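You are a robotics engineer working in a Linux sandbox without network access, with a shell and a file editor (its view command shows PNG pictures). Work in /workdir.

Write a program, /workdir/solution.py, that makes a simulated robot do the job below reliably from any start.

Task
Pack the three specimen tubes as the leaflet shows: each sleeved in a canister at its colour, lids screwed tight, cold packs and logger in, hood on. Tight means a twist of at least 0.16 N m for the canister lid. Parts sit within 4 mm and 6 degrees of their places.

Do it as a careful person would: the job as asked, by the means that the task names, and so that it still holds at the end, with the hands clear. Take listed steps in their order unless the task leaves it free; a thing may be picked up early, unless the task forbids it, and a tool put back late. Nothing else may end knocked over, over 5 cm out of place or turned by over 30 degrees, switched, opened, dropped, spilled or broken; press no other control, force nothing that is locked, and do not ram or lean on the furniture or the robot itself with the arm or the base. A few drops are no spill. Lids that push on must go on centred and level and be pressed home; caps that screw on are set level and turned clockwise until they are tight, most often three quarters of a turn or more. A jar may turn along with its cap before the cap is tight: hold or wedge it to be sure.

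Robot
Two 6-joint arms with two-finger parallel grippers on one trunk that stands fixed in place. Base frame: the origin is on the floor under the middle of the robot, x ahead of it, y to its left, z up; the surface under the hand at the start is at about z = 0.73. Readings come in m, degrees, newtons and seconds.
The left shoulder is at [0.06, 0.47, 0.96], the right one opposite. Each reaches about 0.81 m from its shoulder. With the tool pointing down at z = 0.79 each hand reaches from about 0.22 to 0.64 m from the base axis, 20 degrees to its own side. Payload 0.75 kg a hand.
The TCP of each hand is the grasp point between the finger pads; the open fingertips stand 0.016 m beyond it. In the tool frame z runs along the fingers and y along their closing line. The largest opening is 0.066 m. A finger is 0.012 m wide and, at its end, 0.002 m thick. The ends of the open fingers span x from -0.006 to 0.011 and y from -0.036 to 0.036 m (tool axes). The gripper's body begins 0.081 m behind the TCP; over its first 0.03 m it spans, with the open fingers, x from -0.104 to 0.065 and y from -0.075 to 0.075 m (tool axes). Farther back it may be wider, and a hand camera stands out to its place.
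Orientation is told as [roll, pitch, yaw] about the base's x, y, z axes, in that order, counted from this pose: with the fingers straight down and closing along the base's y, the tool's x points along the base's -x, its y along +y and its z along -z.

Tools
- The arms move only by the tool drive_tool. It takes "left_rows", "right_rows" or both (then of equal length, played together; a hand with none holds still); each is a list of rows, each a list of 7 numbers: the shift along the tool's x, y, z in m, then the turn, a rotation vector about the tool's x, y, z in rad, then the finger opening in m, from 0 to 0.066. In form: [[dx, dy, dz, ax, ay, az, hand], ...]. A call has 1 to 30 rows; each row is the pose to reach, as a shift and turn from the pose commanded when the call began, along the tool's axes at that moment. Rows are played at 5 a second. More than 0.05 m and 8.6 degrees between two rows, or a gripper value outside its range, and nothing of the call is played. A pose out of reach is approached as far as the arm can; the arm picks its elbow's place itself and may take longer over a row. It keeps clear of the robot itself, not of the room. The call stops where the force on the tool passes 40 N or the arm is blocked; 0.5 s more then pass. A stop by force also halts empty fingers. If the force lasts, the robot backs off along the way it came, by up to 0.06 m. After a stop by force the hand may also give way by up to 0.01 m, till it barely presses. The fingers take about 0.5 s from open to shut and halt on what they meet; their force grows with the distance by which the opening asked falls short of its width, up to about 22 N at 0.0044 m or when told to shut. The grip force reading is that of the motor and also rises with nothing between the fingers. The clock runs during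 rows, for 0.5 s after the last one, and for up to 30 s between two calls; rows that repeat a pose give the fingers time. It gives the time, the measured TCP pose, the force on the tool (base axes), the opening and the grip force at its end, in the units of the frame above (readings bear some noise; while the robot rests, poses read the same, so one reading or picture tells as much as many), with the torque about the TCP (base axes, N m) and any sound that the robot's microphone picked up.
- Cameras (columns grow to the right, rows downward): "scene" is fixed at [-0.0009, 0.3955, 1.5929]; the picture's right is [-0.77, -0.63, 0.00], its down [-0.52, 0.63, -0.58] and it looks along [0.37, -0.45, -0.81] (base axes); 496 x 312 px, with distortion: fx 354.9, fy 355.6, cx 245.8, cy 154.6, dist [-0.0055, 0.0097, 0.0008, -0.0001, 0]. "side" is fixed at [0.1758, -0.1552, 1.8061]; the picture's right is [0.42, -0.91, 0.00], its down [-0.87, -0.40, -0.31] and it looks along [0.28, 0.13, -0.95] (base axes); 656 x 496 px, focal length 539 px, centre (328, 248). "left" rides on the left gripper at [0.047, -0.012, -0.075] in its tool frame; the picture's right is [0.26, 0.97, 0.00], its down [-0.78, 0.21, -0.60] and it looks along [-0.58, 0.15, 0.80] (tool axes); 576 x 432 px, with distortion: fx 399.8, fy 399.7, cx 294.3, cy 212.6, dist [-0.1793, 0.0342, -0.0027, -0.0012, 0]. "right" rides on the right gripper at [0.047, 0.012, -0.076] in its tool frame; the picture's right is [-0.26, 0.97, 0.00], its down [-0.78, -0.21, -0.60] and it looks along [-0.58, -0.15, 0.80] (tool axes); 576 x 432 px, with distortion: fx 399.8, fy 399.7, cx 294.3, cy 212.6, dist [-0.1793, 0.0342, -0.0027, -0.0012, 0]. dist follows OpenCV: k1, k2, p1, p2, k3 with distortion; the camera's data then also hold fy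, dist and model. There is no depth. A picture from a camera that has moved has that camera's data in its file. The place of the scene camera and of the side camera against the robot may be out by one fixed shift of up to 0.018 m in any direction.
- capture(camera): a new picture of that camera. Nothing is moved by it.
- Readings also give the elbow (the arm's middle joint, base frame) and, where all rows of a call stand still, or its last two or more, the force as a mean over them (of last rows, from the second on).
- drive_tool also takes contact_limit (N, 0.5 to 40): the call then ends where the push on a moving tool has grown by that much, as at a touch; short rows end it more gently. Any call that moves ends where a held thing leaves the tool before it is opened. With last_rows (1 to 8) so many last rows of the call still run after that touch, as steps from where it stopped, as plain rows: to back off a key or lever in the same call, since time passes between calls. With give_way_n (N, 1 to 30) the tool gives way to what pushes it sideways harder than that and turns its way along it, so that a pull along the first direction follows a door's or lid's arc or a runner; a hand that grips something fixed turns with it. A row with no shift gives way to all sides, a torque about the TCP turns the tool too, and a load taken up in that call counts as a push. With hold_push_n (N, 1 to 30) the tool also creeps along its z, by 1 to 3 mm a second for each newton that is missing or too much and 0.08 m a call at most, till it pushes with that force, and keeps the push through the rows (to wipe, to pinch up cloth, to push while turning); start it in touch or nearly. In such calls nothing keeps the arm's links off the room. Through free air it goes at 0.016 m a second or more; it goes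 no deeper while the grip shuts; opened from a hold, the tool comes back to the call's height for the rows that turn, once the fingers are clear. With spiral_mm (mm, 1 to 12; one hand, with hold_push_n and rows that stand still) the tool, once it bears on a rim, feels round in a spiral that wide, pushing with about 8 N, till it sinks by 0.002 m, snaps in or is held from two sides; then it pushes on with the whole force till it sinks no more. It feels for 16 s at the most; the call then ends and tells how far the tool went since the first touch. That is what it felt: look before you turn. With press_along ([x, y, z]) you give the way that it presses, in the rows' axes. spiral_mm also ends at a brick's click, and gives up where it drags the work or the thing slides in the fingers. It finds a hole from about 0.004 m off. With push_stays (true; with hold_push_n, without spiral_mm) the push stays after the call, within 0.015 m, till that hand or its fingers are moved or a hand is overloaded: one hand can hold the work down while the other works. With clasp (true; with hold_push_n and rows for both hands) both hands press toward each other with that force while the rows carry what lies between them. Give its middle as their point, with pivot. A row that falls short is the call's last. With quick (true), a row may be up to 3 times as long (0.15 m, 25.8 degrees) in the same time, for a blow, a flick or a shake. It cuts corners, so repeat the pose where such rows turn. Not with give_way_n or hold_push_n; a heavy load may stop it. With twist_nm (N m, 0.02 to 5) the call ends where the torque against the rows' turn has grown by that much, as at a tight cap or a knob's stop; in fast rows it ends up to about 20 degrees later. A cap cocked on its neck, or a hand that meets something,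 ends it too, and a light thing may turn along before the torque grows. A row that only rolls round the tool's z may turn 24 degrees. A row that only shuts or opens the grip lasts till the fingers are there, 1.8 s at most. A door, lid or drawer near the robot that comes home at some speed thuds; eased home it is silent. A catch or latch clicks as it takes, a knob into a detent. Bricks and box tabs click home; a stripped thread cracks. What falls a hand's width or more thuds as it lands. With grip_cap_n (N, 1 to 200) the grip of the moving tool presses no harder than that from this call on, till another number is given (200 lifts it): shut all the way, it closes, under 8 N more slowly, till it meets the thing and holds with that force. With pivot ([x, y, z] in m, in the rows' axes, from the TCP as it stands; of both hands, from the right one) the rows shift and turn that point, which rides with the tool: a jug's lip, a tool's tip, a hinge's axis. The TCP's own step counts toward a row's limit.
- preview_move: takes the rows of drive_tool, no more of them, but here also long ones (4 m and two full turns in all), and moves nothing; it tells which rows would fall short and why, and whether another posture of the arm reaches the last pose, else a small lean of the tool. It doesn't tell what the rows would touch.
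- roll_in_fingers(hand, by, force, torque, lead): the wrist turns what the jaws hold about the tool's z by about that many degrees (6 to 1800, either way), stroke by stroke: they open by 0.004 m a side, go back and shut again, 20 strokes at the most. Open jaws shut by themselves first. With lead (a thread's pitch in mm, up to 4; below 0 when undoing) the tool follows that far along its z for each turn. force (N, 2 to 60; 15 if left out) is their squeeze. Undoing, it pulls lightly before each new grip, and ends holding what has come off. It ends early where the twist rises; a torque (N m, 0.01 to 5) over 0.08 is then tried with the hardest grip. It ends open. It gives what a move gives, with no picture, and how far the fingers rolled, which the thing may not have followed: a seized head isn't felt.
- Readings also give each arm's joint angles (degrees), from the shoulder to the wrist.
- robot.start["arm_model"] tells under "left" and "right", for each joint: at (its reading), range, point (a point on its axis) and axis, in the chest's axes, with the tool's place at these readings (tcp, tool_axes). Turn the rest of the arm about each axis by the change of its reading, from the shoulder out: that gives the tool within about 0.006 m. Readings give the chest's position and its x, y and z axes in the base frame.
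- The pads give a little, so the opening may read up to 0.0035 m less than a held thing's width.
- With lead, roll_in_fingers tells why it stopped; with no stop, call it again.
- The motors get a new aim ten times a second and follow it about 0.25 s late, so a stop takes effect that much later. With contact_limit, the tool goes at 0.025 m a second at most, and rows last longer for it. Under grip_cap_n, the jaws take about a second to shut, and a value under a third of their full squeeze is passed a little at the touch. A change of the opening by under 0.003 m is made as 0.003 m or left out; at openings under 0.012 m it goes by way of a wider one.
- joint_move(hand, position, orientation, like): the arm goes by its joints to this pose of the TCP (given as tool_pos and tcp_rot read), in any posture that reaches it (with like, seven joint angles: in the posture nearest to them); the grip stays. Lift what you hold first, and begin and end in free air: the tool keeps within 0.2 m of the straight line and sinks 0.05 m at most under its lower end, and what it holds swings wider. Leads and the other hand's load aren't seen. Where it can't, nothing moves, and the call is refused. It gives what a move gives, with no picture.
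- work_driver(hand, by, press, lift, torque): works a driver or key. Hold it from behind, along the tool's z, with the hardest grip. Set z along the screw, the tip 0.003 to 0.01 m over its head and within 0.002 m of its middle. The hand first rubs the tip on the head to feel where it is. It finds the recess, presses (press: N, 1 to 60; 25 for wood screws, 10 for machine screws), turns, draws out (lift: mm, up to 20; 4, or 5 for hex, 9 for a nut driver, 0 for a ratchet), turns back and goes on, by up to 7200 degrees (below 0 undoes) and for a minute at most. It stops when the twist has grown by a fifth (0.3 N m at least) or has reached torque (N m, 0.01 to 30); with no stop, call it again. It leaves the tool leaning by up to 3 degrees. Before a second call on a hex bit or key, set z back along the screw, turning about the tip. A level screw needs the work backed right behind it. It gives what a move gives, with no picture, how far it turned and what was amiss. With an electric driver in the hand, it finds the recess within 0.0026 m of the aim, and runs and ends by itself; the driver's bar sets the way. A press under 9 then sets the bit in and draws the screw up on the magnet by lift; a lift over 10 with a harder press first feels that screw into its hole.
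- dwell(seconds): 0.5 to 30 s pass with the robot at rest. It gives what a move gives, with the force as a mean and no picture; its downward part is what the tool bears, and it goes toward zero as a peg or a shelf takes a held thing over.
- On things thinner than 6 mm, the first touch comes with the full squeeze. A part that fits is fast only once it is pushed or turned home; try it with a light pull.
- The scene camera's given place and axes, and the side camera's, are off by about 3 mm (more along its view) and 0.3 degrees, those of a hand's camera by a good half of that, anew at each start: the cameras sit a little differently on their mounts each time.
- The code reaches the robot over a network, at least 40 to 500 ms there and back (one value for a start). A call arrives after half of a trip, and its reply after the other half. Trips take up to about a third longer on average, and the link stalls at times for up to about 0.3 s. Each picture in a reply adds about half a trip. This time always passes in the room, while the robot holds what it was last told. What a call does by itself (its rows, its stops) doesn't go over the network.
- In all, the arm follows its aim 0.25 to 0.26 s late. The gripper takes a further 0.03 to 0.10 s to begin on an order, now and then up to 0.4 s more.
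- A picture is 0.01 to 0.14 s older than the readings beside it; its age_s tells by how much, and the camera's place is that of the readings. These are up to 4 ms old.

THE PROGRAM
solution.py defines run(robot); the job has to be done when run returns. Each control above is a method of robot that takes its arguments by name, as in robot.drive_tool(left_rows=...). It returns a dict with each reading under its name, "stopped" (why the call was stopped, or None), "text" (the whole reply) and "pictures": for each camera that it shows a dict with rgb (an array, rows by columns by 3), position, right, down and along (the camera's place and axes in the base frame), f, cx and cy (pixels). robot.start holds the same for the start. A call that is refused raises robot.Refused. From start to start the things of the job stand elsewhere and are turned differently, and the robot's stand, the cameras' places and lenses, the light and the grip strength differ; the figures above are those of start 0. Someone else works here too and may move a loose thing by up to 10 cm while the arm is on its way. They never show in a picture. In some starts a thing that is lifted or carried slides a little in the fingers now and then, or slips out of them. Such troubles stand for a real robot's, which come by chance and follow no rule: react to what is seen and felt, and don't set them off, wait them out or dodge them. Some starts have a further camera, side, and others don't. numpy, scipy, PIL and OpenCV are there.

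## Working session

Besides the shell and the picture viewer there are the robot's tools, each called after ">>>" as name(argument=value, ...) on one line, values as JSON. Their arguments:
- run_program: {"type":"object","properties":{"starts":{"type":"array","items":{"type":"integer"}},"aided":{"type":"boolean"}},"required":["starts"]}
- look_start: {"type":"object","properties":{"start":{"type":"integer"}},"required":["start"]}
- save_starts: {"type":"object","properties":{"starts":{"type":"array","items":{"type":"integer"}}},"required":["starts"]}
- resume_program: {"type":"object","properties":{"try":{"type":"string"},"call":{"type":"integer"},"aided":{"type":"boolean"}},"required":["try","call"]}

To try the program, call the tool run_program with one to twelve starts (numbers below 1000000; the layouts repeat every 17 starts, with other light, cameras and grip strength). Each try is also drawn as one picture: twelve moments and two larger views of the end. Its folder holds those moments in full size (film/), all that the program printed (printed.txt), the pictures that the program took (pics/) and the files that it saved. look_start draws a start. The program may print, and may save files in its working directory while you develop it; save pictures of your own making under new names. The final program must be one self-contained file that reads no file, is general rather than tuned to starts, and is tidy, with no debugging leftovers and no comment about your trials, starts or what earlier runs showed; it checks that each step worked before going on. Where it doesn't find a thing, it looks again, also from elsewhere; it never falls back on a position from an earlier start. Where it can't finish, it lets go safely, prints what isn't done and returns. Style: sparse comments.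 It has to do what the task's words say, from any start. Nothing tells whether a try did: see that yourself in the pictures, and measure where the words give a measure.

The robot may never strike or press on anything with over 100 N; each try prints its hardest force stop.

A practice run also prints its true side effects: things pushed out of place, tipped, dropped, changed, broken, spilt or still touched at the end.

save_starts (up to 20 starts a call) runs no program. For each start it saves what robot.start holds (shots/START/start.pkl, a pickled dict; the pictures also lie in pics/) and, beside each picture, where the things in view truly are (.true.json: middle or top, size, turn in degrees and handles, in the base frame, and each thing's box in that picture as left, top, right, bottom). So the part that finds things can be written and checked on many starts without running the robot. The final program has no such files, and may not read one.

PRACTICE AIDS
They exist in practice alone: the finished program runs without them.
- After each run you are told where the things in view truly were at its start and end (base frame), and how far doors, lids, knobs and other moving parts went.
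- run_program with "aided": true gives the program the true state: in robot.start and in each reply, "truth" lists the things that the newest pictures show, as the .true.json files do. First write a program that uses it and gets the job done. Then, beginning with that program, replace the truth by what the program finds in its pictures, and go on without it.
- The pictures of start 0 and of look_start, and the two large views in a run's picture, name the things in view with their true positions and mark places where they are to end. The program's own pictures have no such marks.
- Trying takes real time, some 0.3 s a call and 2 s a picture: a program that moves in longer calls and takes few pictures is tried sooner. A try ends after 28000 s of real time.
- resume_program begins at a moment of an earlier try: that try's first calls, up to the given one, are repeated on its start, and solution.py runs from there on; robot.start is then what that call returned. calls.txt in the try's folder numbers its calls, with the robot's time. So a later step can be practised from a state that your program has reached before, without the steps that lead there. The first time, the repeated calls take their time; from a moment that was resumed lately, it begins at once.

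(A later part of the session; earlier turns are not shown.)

```bash
cd /workdir && sed -n 420,740p src/g_job.py
```

```text
        part.goal = goal
        self.let_go(arm, way.opening)
        self.locate(part, [self.sight.look(eye) for eye in eyes], way.rise)

    def let_go(self, arm, opening):
        part = arm.part
        arm.set_fingers(opening)
        arm.give_up()
        check(arm.glide(self.planner.way_back(arm, arm.tool(), opening, part, shy=True)))

    def locate(self, part, pics, highest):
        """Finds a part that was left at its goal, or up to some height above it."""
        left, seated = part.T, part.goal.seated(part)
        starts = [shifted(seated, height * EZ) for height in np.arange(0, highest + 0.012, 0.007)] + [left]
        merit = self.sight.best_fit(part, pics, starts, SEATED)
        note('left', part.kind.name, round(merit, 2), part.seen, mmdeg(gap(part.T, seated)))  #dev
        if merit < 0.4 or not part.goal.holds(part):
            merit = self.sight.best_fit(part, pics + self.views_of(part.at), starts, SEATED)
            note('left again', part.kind.name, round(merit, 2), part.seen, mmdeg(gap(part.T, seated)))  #dev
        if merit < 0.27:
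            part.T = left
            self.lose(part)
            raise Setback(f'the {part.kind.name} is not where it was left')

    def press(self, part):
        """Pushes a part that stands proud of its seat down with the shut fingertips."""
        top, travel = apply(part.T, part.kind.half * np.sign(part.T[2, 2]) * EZ), part.goal.offset(part)[1]
        arm, arm.opening, (above, down) = self.planner.poke(part, [top + 0.03 * EZ, top - travel * EZ])
        self.move(arm, arm.solve(above), ELBOW_ROOM)
        arm.glide(shifted(down, -0.005 * EZ), 0.006)
        note('press', part.kind.name, round(travel / MM), arm.miss(down, FINGERTIP) / MM, arm.force)  #dev
        check(arm.glide(above))
        self.locate(part, self.views_of(part.at), travel)

    def shove(self, part, shift):
        """Slides a lying part with a fingertip."""
        way = unit(shift)
        face = part.at - np.abs(way @ part.T[:3, :3]) @ part.shape.hi * way + 0.002 * EZ
        face[2] = max(face[2], ground(face - 0.006 * way) + 0.005)
        points = [face - 0.022 * way + 0.03 * EZ, face - 0.022 * way, face + shift - 0.006 * way]
        arm, arm.opening, (above, start, _) = self.planner.poke(part, points, (0, 1, -1))
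        fingers = apply(shifted(start, np.arange(30)[:, None] * MM * way), finger_points(arm.opening))
        end = shifted(start, shift + np.argmax(clearance(fingers, 0.0, [part]) < 0.5 * MM) * MM * way)
        note('shove', shift / MM, arm.name, arm.opening, show(start), mmdeg(gap(end, start)))  #dev
        self.move(arm, arm.solve(above), ELBOW_ROOM)
        self.lose(part)
        off = shifted(end, -0.006 * way)
        check(arm.play(arm.trail([start, end, off, shifted(off, 0.035 * EZ)], 0.006)))

    def rake(self, part, way):
        """Sets the shut fingertips behind or on the far edge of a cold pack, and draws it along a way."""
        try:
            arm, arm.opening, (above, low, end) = self.planner.poke(part, self.planner.furrow(part, way, -0.01))
        except Setback:
            points = self.planner.furrow(part, way, 0.006)
            arm, arm.opening, (above, low, end) = self.planner.poke(part, points, touching=2)
        self.move(arm, arm.solve(above), ELBOW_ROOM)
        self.lose(part)
        check(arm.settle(above, FINGERTIP))
        for height in np.arange(max(above[2, 3] - low[2, 3] - 0.02, 0), -0.0099, -0.01).clip(0):
            down = shifted(low, height * EZ)
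            check(arm.glide(down, 0.005))
            note('rake down', show(down), arm.miss(down, FINGERTIP) / MM, arm.force)  #dev
            if arm.miss(down, FINGERTIP)[2] < -0.006:
                break
        self.lose_near(arm)
        end = shifted(end, height * EZ)
        check(arm.glide(end, 0.005))
        note('raked', show(end), arm.miss(end, FINGERTIP) / MM, arm.force)  #dev
        off = shifted(end, -0.004 * way)
        check(arm.play(arm.trail([off, shifted(off, (above[2, 3] - off[2, 3]) * EZ)], 0.008)))

    def recover(self, bumped):
        """After a setback: notes what has left the fingers or may have been hit, and lifts the hands clear."""
        for arm in self.arms:
            part = arm.part
            if part and not self.still_holds(arm):
                arm.give_up()
                self.lose(part)
            elif arm.adrift and bumped and not part:
                self.lose_near(arm)
            if arm.adrift:
                T = self.planner.raised(arm, arm.q, 0.05)
                if T is not None:
                    arm.glide(T)

    def persist(self, action, *args, tries=8):
        """Repeats an action until it gives a result; gives up after so many setbacks."""
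        for _ in range(4 * tries):
            try:
                self.find_again()
                result = action(*args)
                if result:
                    return result
            except TROUBLES as setback:
                note('SETBACK', setback, '' if isinstance(setback, Setback) else 'CRASH ' + __import__('traceback').format_exc())  #dev
                tries -= 1
                self.recover(bumped=any(word in str(setback) for word in ('force', 'blocked', 'course')))
                if not tries:
                    raise
        raise Setback('no progress')

    def bring(self, kind, goal, rank=lambda part: abs(part.at[1]), tries=15):
        """Takes a loose part of a kind to a goal, and returns it once it sits there."""
        barred, pressed, shoved, chosen = [], [], [], []

        def order(part):
            return not part.holder, norm((part.at - goal.T[:3, 3])[:2]) > 0.06, part not in chosen, rank(part)

        def advance():
            loose = sorted((p for p in self.sight.parts if p.kind is kind and not p.placed), key=order)
            if not loose:
                self.search()
                raise Setback(f'no {kind.name} is to be seen')
            part = loose[0]
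            if not part.holder:
                for vague in (p for p in loose if p.vague):
                    return self.inspect(vague)
                beside, above, _ = goal.offset(part)
                if goal.holds(part):
                    part.goal, part.placed = goal, True
                    return part
                if beside < 0.008 and 0 < above < goal.snug - 0.004 and not kind.stands and len(pressed) < 2:
                    part.goal = goal
                    pressed.append(part)
                    return self.press(part)
                shift = self.planner.slide_for(part)
                if shift is not None and len(shoved) <= len(barred) + 1:
                    shoved.append(part)
                    return self.shove(part, shift)
            for part in loose[:1] if part.holder else loose:
                plan = self.planner.plan(part, goal, barred)
                if plan.take:
                    chosen[:] = [part]
                    return self.carry_out(part, plan, barred)
            self.loosen(loose)
            raise Setback(f'no {kind.name} can be brought')

        self.planner.slack, self.misgrips, self.jams = 0.0, 0, 0
        return self.persist(advance, tries=tries)

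    def loosen(self, parts):
        """When no part can be brought: allows tighter grips, has the parts looked at anew, and then shifts one."""
        self.planner.slack += 0.0015
        level = round(self.planner.slack / 0.0015)
        part = parts[level % len(parts)]
        if level == 1:
            for each in parts:
                each.vague = not each.holder
        elif parts[0].holder:
            self.set_down(parts[0].holder)
        elif part.kind is PACK and part.T[2, 2] < -0.9:
            # Standing on its head, it is taken as if upright; its letters turn it about in the hand.
            part.T = part.T @ FLIPS[1]
        elif part.kind is PACK and abs(part.T[2, 1]) > 0.3:
            self.rake(part, self.planner.escape_for(part))

    def carry_out(self, part, plan, barred):
        """Does the next stage of a plan; a grip that fails is added to barred."""
        note('plan', part.kind.name, round(plan.cost, 1), 'held' * bool(part.holder), 'meet' if plan.meet else 'goal' if plan.leave.goal.inside else 'spot')  #dev
        try:
            if not part.holder:
                self.pick(part, plan.take)
            elif plan.meet:
                self.hand_over(part, plan.meet)
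            else:
                self.put(part, plan.leave)
        except Setback:
            barred.append(plan.take)
            raise

    def set_down(self, arm):
        """Lowers what a hand holds onto the freest place that it reaches, whichever way up it is, and lets go."""
        part = arm.part
        T = self.planner.lay_down(arm)
        self.move(arm, arm.solve(shifted(T, 0.03 * EZ)), ELBOW_ROOM)
        arm.glide(T, 0.006)
        self.let_go(arm, min(arm.width + 0.014, FULL_OPEN))
        self.lose(part)


# ---------------------------------------------------------------- the job

class Packer(Handler):
    """Does the steps of the leaflet."""

    def __init__(self, robot):
        super().__init__(robot)
        self.labels, self.canisters, self.sleeves = [], [], []

    def twist(self, arm, path, limit):
        """Plays a stroke in short calls; returns why it ended early, or None."""
        for rows in np.array_split(path, len(path) // 8 + 1):
            stopped = arm.play(rows, slight=0.5 * DEG, twist_nm=limit)
            if stopped or abs(arm.moment[2]) > limit + 0.1:
                return stopped or 'the torque is high'
        return None

    def turn(self, lid, angle):
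        """Turns a lid clockwise by an angle, or back if that is negative; returns the turn and if it met resistance."""
        arm, tools = self.planner.stroke(lid)
        tools = tools[:int(abs(angle) / STROKE_STEP) + 2][::1 if angle > 0 else -1]
        arm.opening = LID_OPENING
        self.park(arm.other)
        self.move(arm, arm.solve(shifted(tools[0], STROKE_LIFT * EZ)))
        planned = lid.at
        self.sight.follow(lid, [self.sight.look(arm)], SEATED)
        tools = shifted(tools, (lid.at - planned) * (1, 1, 0))
        forth, back = arm.solve(shifted(tools[1:], -0.004 * np.sign(angle) * EZ)), arm.solve(tools[-2::-1])
        if np.isnan(forth + back).any():
            raise Setback('the lid is out of reach')
        check(arm.settle(tools[0]))
        done, stopped = 0.0, None
        while not stopped and done < abs(angle):
            if done:
                check(arm.play(back))
            arm.set_fingers(0)
            start = arm.tool()
            gripped = abs(arm.width - 0.051) < 0.005
            stopped = self.twist(arm, forth, TWIST if angle > 0 else 2 * TWIST) if gripped else 'missed the lid'
            done += max(abs(gap(arm.tool(), start)[5]), DEG)
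            note('stroke', arm.name, 'tilt', round(between(start[:3, 2], -EZ) / DEG), round(done / DEG), round(arm.width / MM, 1), mmdeg(gap(arm.tool(), start))[:3], arm.moment, (stopped or '')[:60])  #dev
            arm.set_fingers(LID_OPENING)
        check(arm.glide(shifted(arm.tool(), STROKE_LIFT * EZ)))
        self.sight.best_fit(lid, [self.sight.look(arm)], [shifted(lid.T, -k * MM * EZ) for k in (0, 3, 6)], SEATED, 0)
        note('lid', show(lid.T))  #dev
        if stopped and 'torque' not in stopped:
            raise Setback(stopped)
        return done, bool(stopped)

    def close(self, canister):
        """Sets a lid on a canister and screws it down until it withstands the twist from a fresh grip."""
        goal = Goal(seat(canister.at[:2] / MM, LID, LID_SET), 0.042, 0.0, canister, snug=0.009)
        for _ in range(3):
            lid, total, firm = self.bring(LID, goal), 0.0, False
            while total < 1.6 * THREAD_TURN:
                angle = 30 * DEG if firm else max(THREAD_TURN - total, 0) + 90 * DEG
                done, firm = self.persist(self.turn, lid, angle, tries=3)
                total += done
                if firm and done < 25 * DEG:
                    if total > 0.85 * THREAD_TURN or lid.at[2] - LID.half < (LID_TIGHT + 1.5) * MM:
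                        return
                    break
            self.persist(self.turn, lid, -min(total, THREAD_TURN) - 60 * DEG, tries=3)
            lid.placed = False
            self.persist(self.take_off, lid)
        raise Setback('the lid does not screw down')

    def take_off(self, lid):
        plan = self.planner.plan(lid, lid.goal)
        if not plan.take:
            raise Setback('the lid cannot be taken off')
        self.pick(lid, plan.take)
        return True

    def find_parts(self):
        self.labels = self.persist(self.survey, tries=3)[::-1]

    def pack_canisters(self):
        for place in POCKETS[::-1]:
            goal = Goal(seat(place, CANISTER, TRAY_FLOOR), 0.035, 0.012, self.sight.tray)
            self.canisters.append(self.bring(CANISTER, goal))

    def pack_sleeves(self):
        for canister in self.canisters:
            goal = Goal(seat(canister.at[:2] / MM, SLEEVE, SLEEVE_SEAT), 0.063, 0.02, canister)
            self.sleeves.append(self.bring(SLEEVE, goal))

    def pack_tubes(self):
        for sleeve, colour in zip(self.sleeves, self.labels):
            self.bring(TUBES[colour], Goal(seat(sleeve.at[:2] / MM, TUBES[colour], TUBE_SEAT), 0.07, 0.02, sleeve))

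    def close_canisters(self):
        for canister in self.canisters:
            self.close(canister)

    def pack_cold_packs(self):
        for place in SLOTS:
            goal = Goal(seat(place, PACK, TRAY_FLOOR, ACROSS), 0.035, 0.024, self.sight.tray, lean=True)
            self.bring(PACK, goal, lambda part: abs(part.T[2, 2]) > 0.5)

    def pack_logger(self):
        self.bring(LOGGER, Goal(seat(LOGGER_SLOT, LOGGER, TRAY_FLOOR, ACROSS), 0.035, 0.02, self.sight.tray))

    def put_hood_on(self):
        self.bring(HOOD, Goal(seat((0, 0), HOOD, LEDGE, ACROSS.T), 0.09, 0.0, self.sight.tray, snug=0.015))

    def withdraw(self, arm):
        if arm.part:
            self.set_down(arm)
        self.missing = []
        self.park(arm)
        return True


STEPS = {'finding the parts': Packer.find_parts,
         'canisters in the pockets': Packer.pack_canisters,
         'sleeves in the canisters': Packer.pack_sleeves,
         'tubes in the sleeves': Packer.pack_tubes,
         'lids screwed tight': Packer.close_canisters,
         'cold packs in': Packer.pack_cold_packs,
         'logger in': Packer.pack_logger,
         'hood on': Packer.put_hood_on}


def run(robot):
    packer, to_do = Packer(robot), list(STEPS)
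    try:
        while to_do:
            note('STEP', to_do[0])  #dev
            STEPS[to_do[0]](packer)
            to_do.pop(0)
        print('Packed: all steps are done.')
    except TROUBLES as setback:
        print(f'Stopped ({setback}). Not done: {", ".join(to_do)}.')
    packer.missing = []
    for arm in packer.arms:
        try:
            packer.persist(packer.withdraw, arm, tries=2)
        except TROUBLES as setback:
            print(f'The {arm.name} arm stays where it is: {setback}.')
```

```bash
cd /workdir && cat src/d_arm.py
```

```text
# ---------------------------------------------------------------- one arm: its calibration and its motion

FULL_OPEN, WIDE = 0.066, 0.063
SAG_PER_NM = vec(0, 0.155, 0.157, 0.55, 0.3, 0.3) * DEG
FRICTION = vec(0.15, 0.2, 0.4, 0.16, 0.17, 0.18) * DEG
FRICTION_PER_NM = vec(0, 0.08, 0, 0, 0, 0) * DEG
MODEL_DOUBT = np.r_[[0.015] * 3, vec(0.5, 0.5, 1.5, 1, 0.7, 0.7, 3, 2.5, 2.5) * DEG, [0.002] * 3, [0.2 * DEG] * 3]
LINK_RADII = np.r_[[0.05] * 4, [0.045] * 7, 0.04, 0.04]


def covariance(shift, turn):
    """From spreads in mm and degrees, each one number or three."""
    return np.diag(np.r_[np.ones(3) * shift * MM, np.ones(3) * turn * DEG] ** 2)


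VIEW_NOISE = covariance(0.35, 0.08)


def eased(n):
    t = np.arange(1, n + 1) / n
    return t * t * (3 - 2 * t)


class Arm:
    """Joint angles q are as read; the true tool pose is base * fk(q + bias), learnt from the hand camera."""

    def __init__(self, robot, name, world):
        self.robot, self.name = robot, name
        self.side = 1 if name == 'left' else -1
        self.shoulder = pose((0.06, 0.47 * self.side, 0.96))
        self.opening, self.part, self.hold, self.first_hold = FULL_OPEN, None, None, None
        self.read(robot.start)
        self.command, self.adrift = self.reading, True
        self.sag, self.friction = np.zeros(6), FRICTION
        self.read_mount = inv(self.reading) @ Picture(robot.start['pictures'][name]).read
        self.given_base = inv(world) @ self.shoulder
        self.base, self.bias, self.mount = self.given_base, np.zeros(6), self.read_mount
        self.doubt, self.views = np.diag(MODEL_DOUBT ** 2), []
        self.home = ik(pose((0.2, -0.04 * self.side, 0.12), leaning(0, 0)))
        self.other = None

    def read(self, reply):
        a, flip = np.asarray(reply[self.name + '_joint angles']), -self.side
        self.q = vec(flip * a[0], a[1], a[3] - 90, flip * a[4], a[5], flip * a[6]) * DEG
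        self.width = reply[self.name + '_width']
        self.force = np.asarray(reply[self.name + '_wrist_force'])
        self.moment = np.asarray(reply[self.name + '_moment'])
        self.reading = pose(reply[self.name + '_tool_pos'], from_rpy(reply[self.name + '_tcp_rot']))
        self.sharpen(self.reading, 0.04)

    def sharpen(self, reading, turn):
        """Takes the rounding out of the joint angles with the help of a tool pose."""
        T, points, axes = chain(self.q)
        J, W = twists(axes, points, T[:3, 3]), np.linalg.inv(covariance(0.05, turn))
        miss = gap(inv(self.shoulder) @ reading, T)
        self.q = self.q + np.linalg.solve(J.T @ W @ J + np.eye(6) / (0.04 * DEG) ** 2, J.T @ W @ miss)
        if self.part and self.part.holder is self:
            self.part.T = self.tool() @ self.hold

    def tool(self, q=None):
        return self.base @ fk((self.q if q is None else q) + self.bias)

    def solve(self, T):
        """Joint angles for tool poses; nan where there are none."""
        q = ik(inv(self.base) @ T) - self.bias
        return np.where(((q > Q_LOW) & (q < Q_HIGH)).all(-1, keepdims=True), q, np.nan)

    def camera(self, q):
        """The camera's pose and how it changes with the calibration."""
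        T, points, axes = chain(q + self.bias)
        T = self.base @ T @ self.mount
        at, R = T[:3, 3], T[:3, :3]
        return T, np.hstack([np.eye(6)[:, :3], twists(EYE, self.base[:3, 3], at),
                             twists(axes @ self.base[:3, :3].T, apply(self.base, points), at), np.kron(np.eye(2), R)])

    def learn(self, q, T, information, slope):
        """Adds a view whose edges put the camera near T, and fits the calibration to all views."""
        damp = np.linalg.inv(np.eye(6) + information @ VIEW_NOISE)
        A, b = damp @ information, damp @ slope
        self.views.append((q, T, A, b, np.linalg.pinv(A + 1e-3 * np.eye(6))))
        for rounds in range(4 if len(self.views) < 10 else 1):
            hessian = np.diag(MODEL_DOUBT ** -2)
            gradient = -hessian @ np.r_[gap(self.base, self.given_base), self.bias,
                                        gap(inv(self.read_mount) @ self.mount, pose())]
            for k, (q, T, A, b, spread) in enumerate(self.views):
                expected, H = self.camera(q)
                pull = b - A @ gap(expected, T)
                fresh = rounds == 0 and k == len(self.views) - 1
                weight = 1 if fresh else 1 / (1 + pull @ spread @ pull / 40)
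                hessian, gradient = hessian + weight * H.T @ A @ H, gradient + weight * H.T @ pull
            self.doubt = np.linalg.inv(hessian)
            step = self.doubt @ gradient
            self.base, self.bias = nudged(self.base, step[:6]), self.bias + step[6:12]
            self.mount = self.mount @ pose(step[12:15], rot(step[15:]))

    def links(self, q):
        """Centres of spheres of LINK_RADII along the arm."""
        T, points, _ = chain(q + self.bias)
        elbow, wrist = points[..., 2:3, :], points[..., 3:4, :]
        t = np.linspace(0, 1, 7)[:, None]
        return apply(self.base, np.concatenate([elbow * vec(0.3, 0.5, 0.7, 0.85)[:, None], elbow + t * (wrist - elbow),
                                                wrist + vec(0.035, 0.07)[:, None] * T[..., None, :3, 2]], -2))

    def spheres(self, q, opening, hold=None, kind=None):
        """Points and radii that stand for the arm, its gripper and what it holds."""
        pts = [finger_points(opening), PALM] + ([apply(hold, kind.skin)] if kind else [])
        radii = np.concatenate([np.full(len(p), r) for p, r in zip(pts, (0, 5 * MM, 0))] + [LINK_RADII])
        return np.concatenate([apply(self.tool(q), np.vstack(pts)), self.links(q)], -2), radii

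    def bodies(self, q=None, opening=None, grow=0.0):
        """The gripper and the links as bodies."""
        q = self.q if q is None else q
        links = self.links(q)
        found = [Body(gripper_shape(round(self.width if opening is None else opening, 3), grow), self.tool(q))]
        for a, b in ((self.base[:3, 3], links[4]), (links[4], links[10])):
            link = Shape([Solid(rect(90, 90), -45, norm(b - a) / MM + 45, SLATE)])
            found.append(Body(link, pose(a, levelled(pose(), unit(b - a))[:3, :3].T)))
        return found

    def aims(self, q, ways):
        """The joint commands that bring soft, sticking joints to q, as they move the given ways."""
        torques = weight_torques(q, self.part.kind.mass if self.part else 0.0)
        return q - SAG_PER_NM * torques - self.sag + ways * (self.friction + FRICTION_PER_NM * np.abs(torques))

    def call(self, control, **options):
        try:
            reply = getattr(self.robot, control)(**options)
        except self.robot.Refused as refusal:
            raise Setback(f'{control} was refused: {refusal}') from refusal
        self.read(reply)
        self.other.read(reply)
        return reply

    def lose_track(self):
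        self.command, self.adrift = self.shoulder @ fk(self.aims(self.q, 0)), True

    def regain_track(self):
        """In free air, makes the commanded pose known again; rows are counted from it."""
        if self.adrift:
            q = np.clip(self.q, Q_LOW, Q_HIGH - vec(0, 1, 0, 0, 0, 0) * DEG)
            command = self.shoulder @ fk(self.aims(q, 0))
            like = np.insert(q / DEG * vec(-self.side, 1, 1, -self.side, 1, -self.side) + (0, 0, 90, 0, 0, 0), 2, 0)
            self.call('joint_move', hand=self.name, position=command[:3, 3].tolist(),
                      orientation=to_rpy(command[:3, :3]).tolist(), like=like.tolist())
            self.command, self.adrift = command, False

    def rows(self, commands):
        local = inv(self.command) @ commands
        return np.c_[local[:, :3, 3], rotvec(local[:, :3, :3]), np.full(len(local), self.opening)]

    def commands(self, path, slight=0.015 * DEG):
        """The poses to command for joint angles, and the way in which each joint moves last.

        A joint's friction is made up for where it moves by more than slight in a row.
        """
        full = np.vstack([self.q, path])
        ways = np.tanh(np.diff(full, axis=0) / slight)
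        ways[-1] = np.tanh((path[-1] - full[max(len(path) - 3, 0)]) / (2 * slight))
        aims = self.aims(path, ways)
        filled = [self.command]
        for command in self.shoulder @ fk(np.vstack([aims, aims[-1], self.aims(path[-1], 0)])):
            d = gap(command, filled[-1])
            n = int(max(norm(d[:3]) / 0.049, norm(d[3:]) / (8.4 * DEG))) + 1
            filled += [nudged(filled[-1], d * k / n) for k in range(1, n)] + [command]
        return np.array(filled[1:]), ways[-1]

    def reaches(self, path):
        """Whether the robot would let the arm follow these joint angles."""
        if np.isnan(path).any():
            return False
        rows = self.rows(self.commands(path)[0])
        rows = rows[np.linspace(0, len(rows) - 1, min(len(rows), 30)).astype(int)]
        return 'short by' not in self.robot.preview_move(**{self.name + '_rows': rows.tolist()})['text']

    def send(self, commands, **options):
        """Plays commanded poses (base frame); returns why they were cut short, or None."""
        while len(commands):
            rows = self.rows(commands[:30])
            rows = rows[:1 + np.argmax(np.r_[norm(rows[1:, 3:6]) > 2.8, True])]
            reply = self.call('drive_tool', **{self.name + '_rows': rows.tolist()}, **options)
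            stopped = reply['stopped'] or next((line for line in reply['text'].split('\n') if 'short by' in line), None)
            if stopped:
                self.lose_track()
                return stopped
            self.command, commands = commands[len(rows) - 1], commands[len(rows):]
        return None

    def play(self, path, free=False, slight=0.015 * DEG, **options):
        """Follows joint angles, one set to a row; in free air it learns how the joints fall short."""
        if np.isnan(path).any():
            raise Setback(f'out of the {self.name} arm\'s reach')
        start = self.q
        commands, ways = self.commands(path, slight)
        stopped = self.send(commands, **options)
        if free and not stopped and norm(gap(self.tool(), self.tool(path[-1])) * (1, 1, 1, 0.2, 0.2, 0.2)) > 0.02:
            self.lose_track()
            return f'the {self.name} hand is off its course'
        if free and not stopped and not self.adrift:
            error = np.clip(self.q - path[-1], -0.4 * DEG, 0.4 * DEG) * (np.abs(path[-1] - start) > 0.5 * DEG)
            note('servo', self.name, (self.q - path[-1]) / DEG, ways.round(), mmdeg(gap(self.tool(), self.tool(path[-1]))))  #dev
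            self.sag, self.friction = self.sag + 0.1 * error, self.friction - 0.08 * error * ways
        return stopped

    def set_fingers(self, opening, squeeze=200):
        self.opening = float(np.clip(opening, 0, FULL_OPEN))
        return self.send(np.array([self.command] * (2 if opening else 5)), grip_cap_n=squeeze)

    def swing(self, a, b, step=0.036):
        """Rows along a straight line in joint space."""
        T = fk(a + np.linspace(0, 1, 7)[:, None] * (b - a))
        length = max(norm(np.diff(T[:, :3, 3], axis=0)).max() * 6, 0.25 * np.abs(b - a).max(),
                     0.32 * 6 * norm(rotvec(T[1:, :3, :3] @ T[:-1, :3, :3].swapaxes(1, 2))).max())
        return a + eased(int(1.4 * length / step) + 2)[:, None] * (b - a)

    def line(self, A, B, step=0.012):
        """Rows along a straight line of the tool; they hold nan where it is out of reach."""
        d = gap(B, A)
        n = int(1.4 * max(norm(d[:3]), 0.32 * norm(d[3:])) / step) + 2
        return self.solve(np.array([nudged(A, d * t) for t in eased(n)]))

    def glide(self, T, step=0.012, **options):
        path = self.line(self.tool(), T, step)
        if np.isnan(path[-1]).any():
            raise Setback(f'out of the {self.name} arm\'s reach')
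        return self.play(path[~np.isnan(path).any(1)], **options)

    def trail(self, poses, step):
        """Rows through tool poses in straight lines."""
        return np.vstack([self.line(A, B, step) for A, B in zip([self.tool()] + poses, poses)])

    def take(self, part):
        """Notes that the fingers hold a part as it now stands."""
        self.hold = inv(self.tool()) @ part.T
        self.first_hold = self.first_hold if self.part is part else self.hold
        self.part, part.holder = part, self

    def give_up(self):
        if self.part.holder is self:
            self.part.holder = None
        self.part = self.hold = None

    def miss(self, T, point):
        """How far a point that rides with the tool is from where the tool pose T would have it."""
        return apply(T, point) - apply(self.tool(), point)

    def settle(self, T, point=vec(0, 0, 0), tolerance=1.0 * MM):
        """Goes to T in free air, and again while a point that rides with the tool is not where T has it."""
        for _ in range(3):
            stopped = self.glide(T, 0.008, free=True)
            note('settle', self.name, (self.miss(T, point) / MM).round(1))  #dev
            if stopped or norm(self.miss(T, point) * (1, 1, 0.4)) < tolerance:
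                break
        return stopped
```

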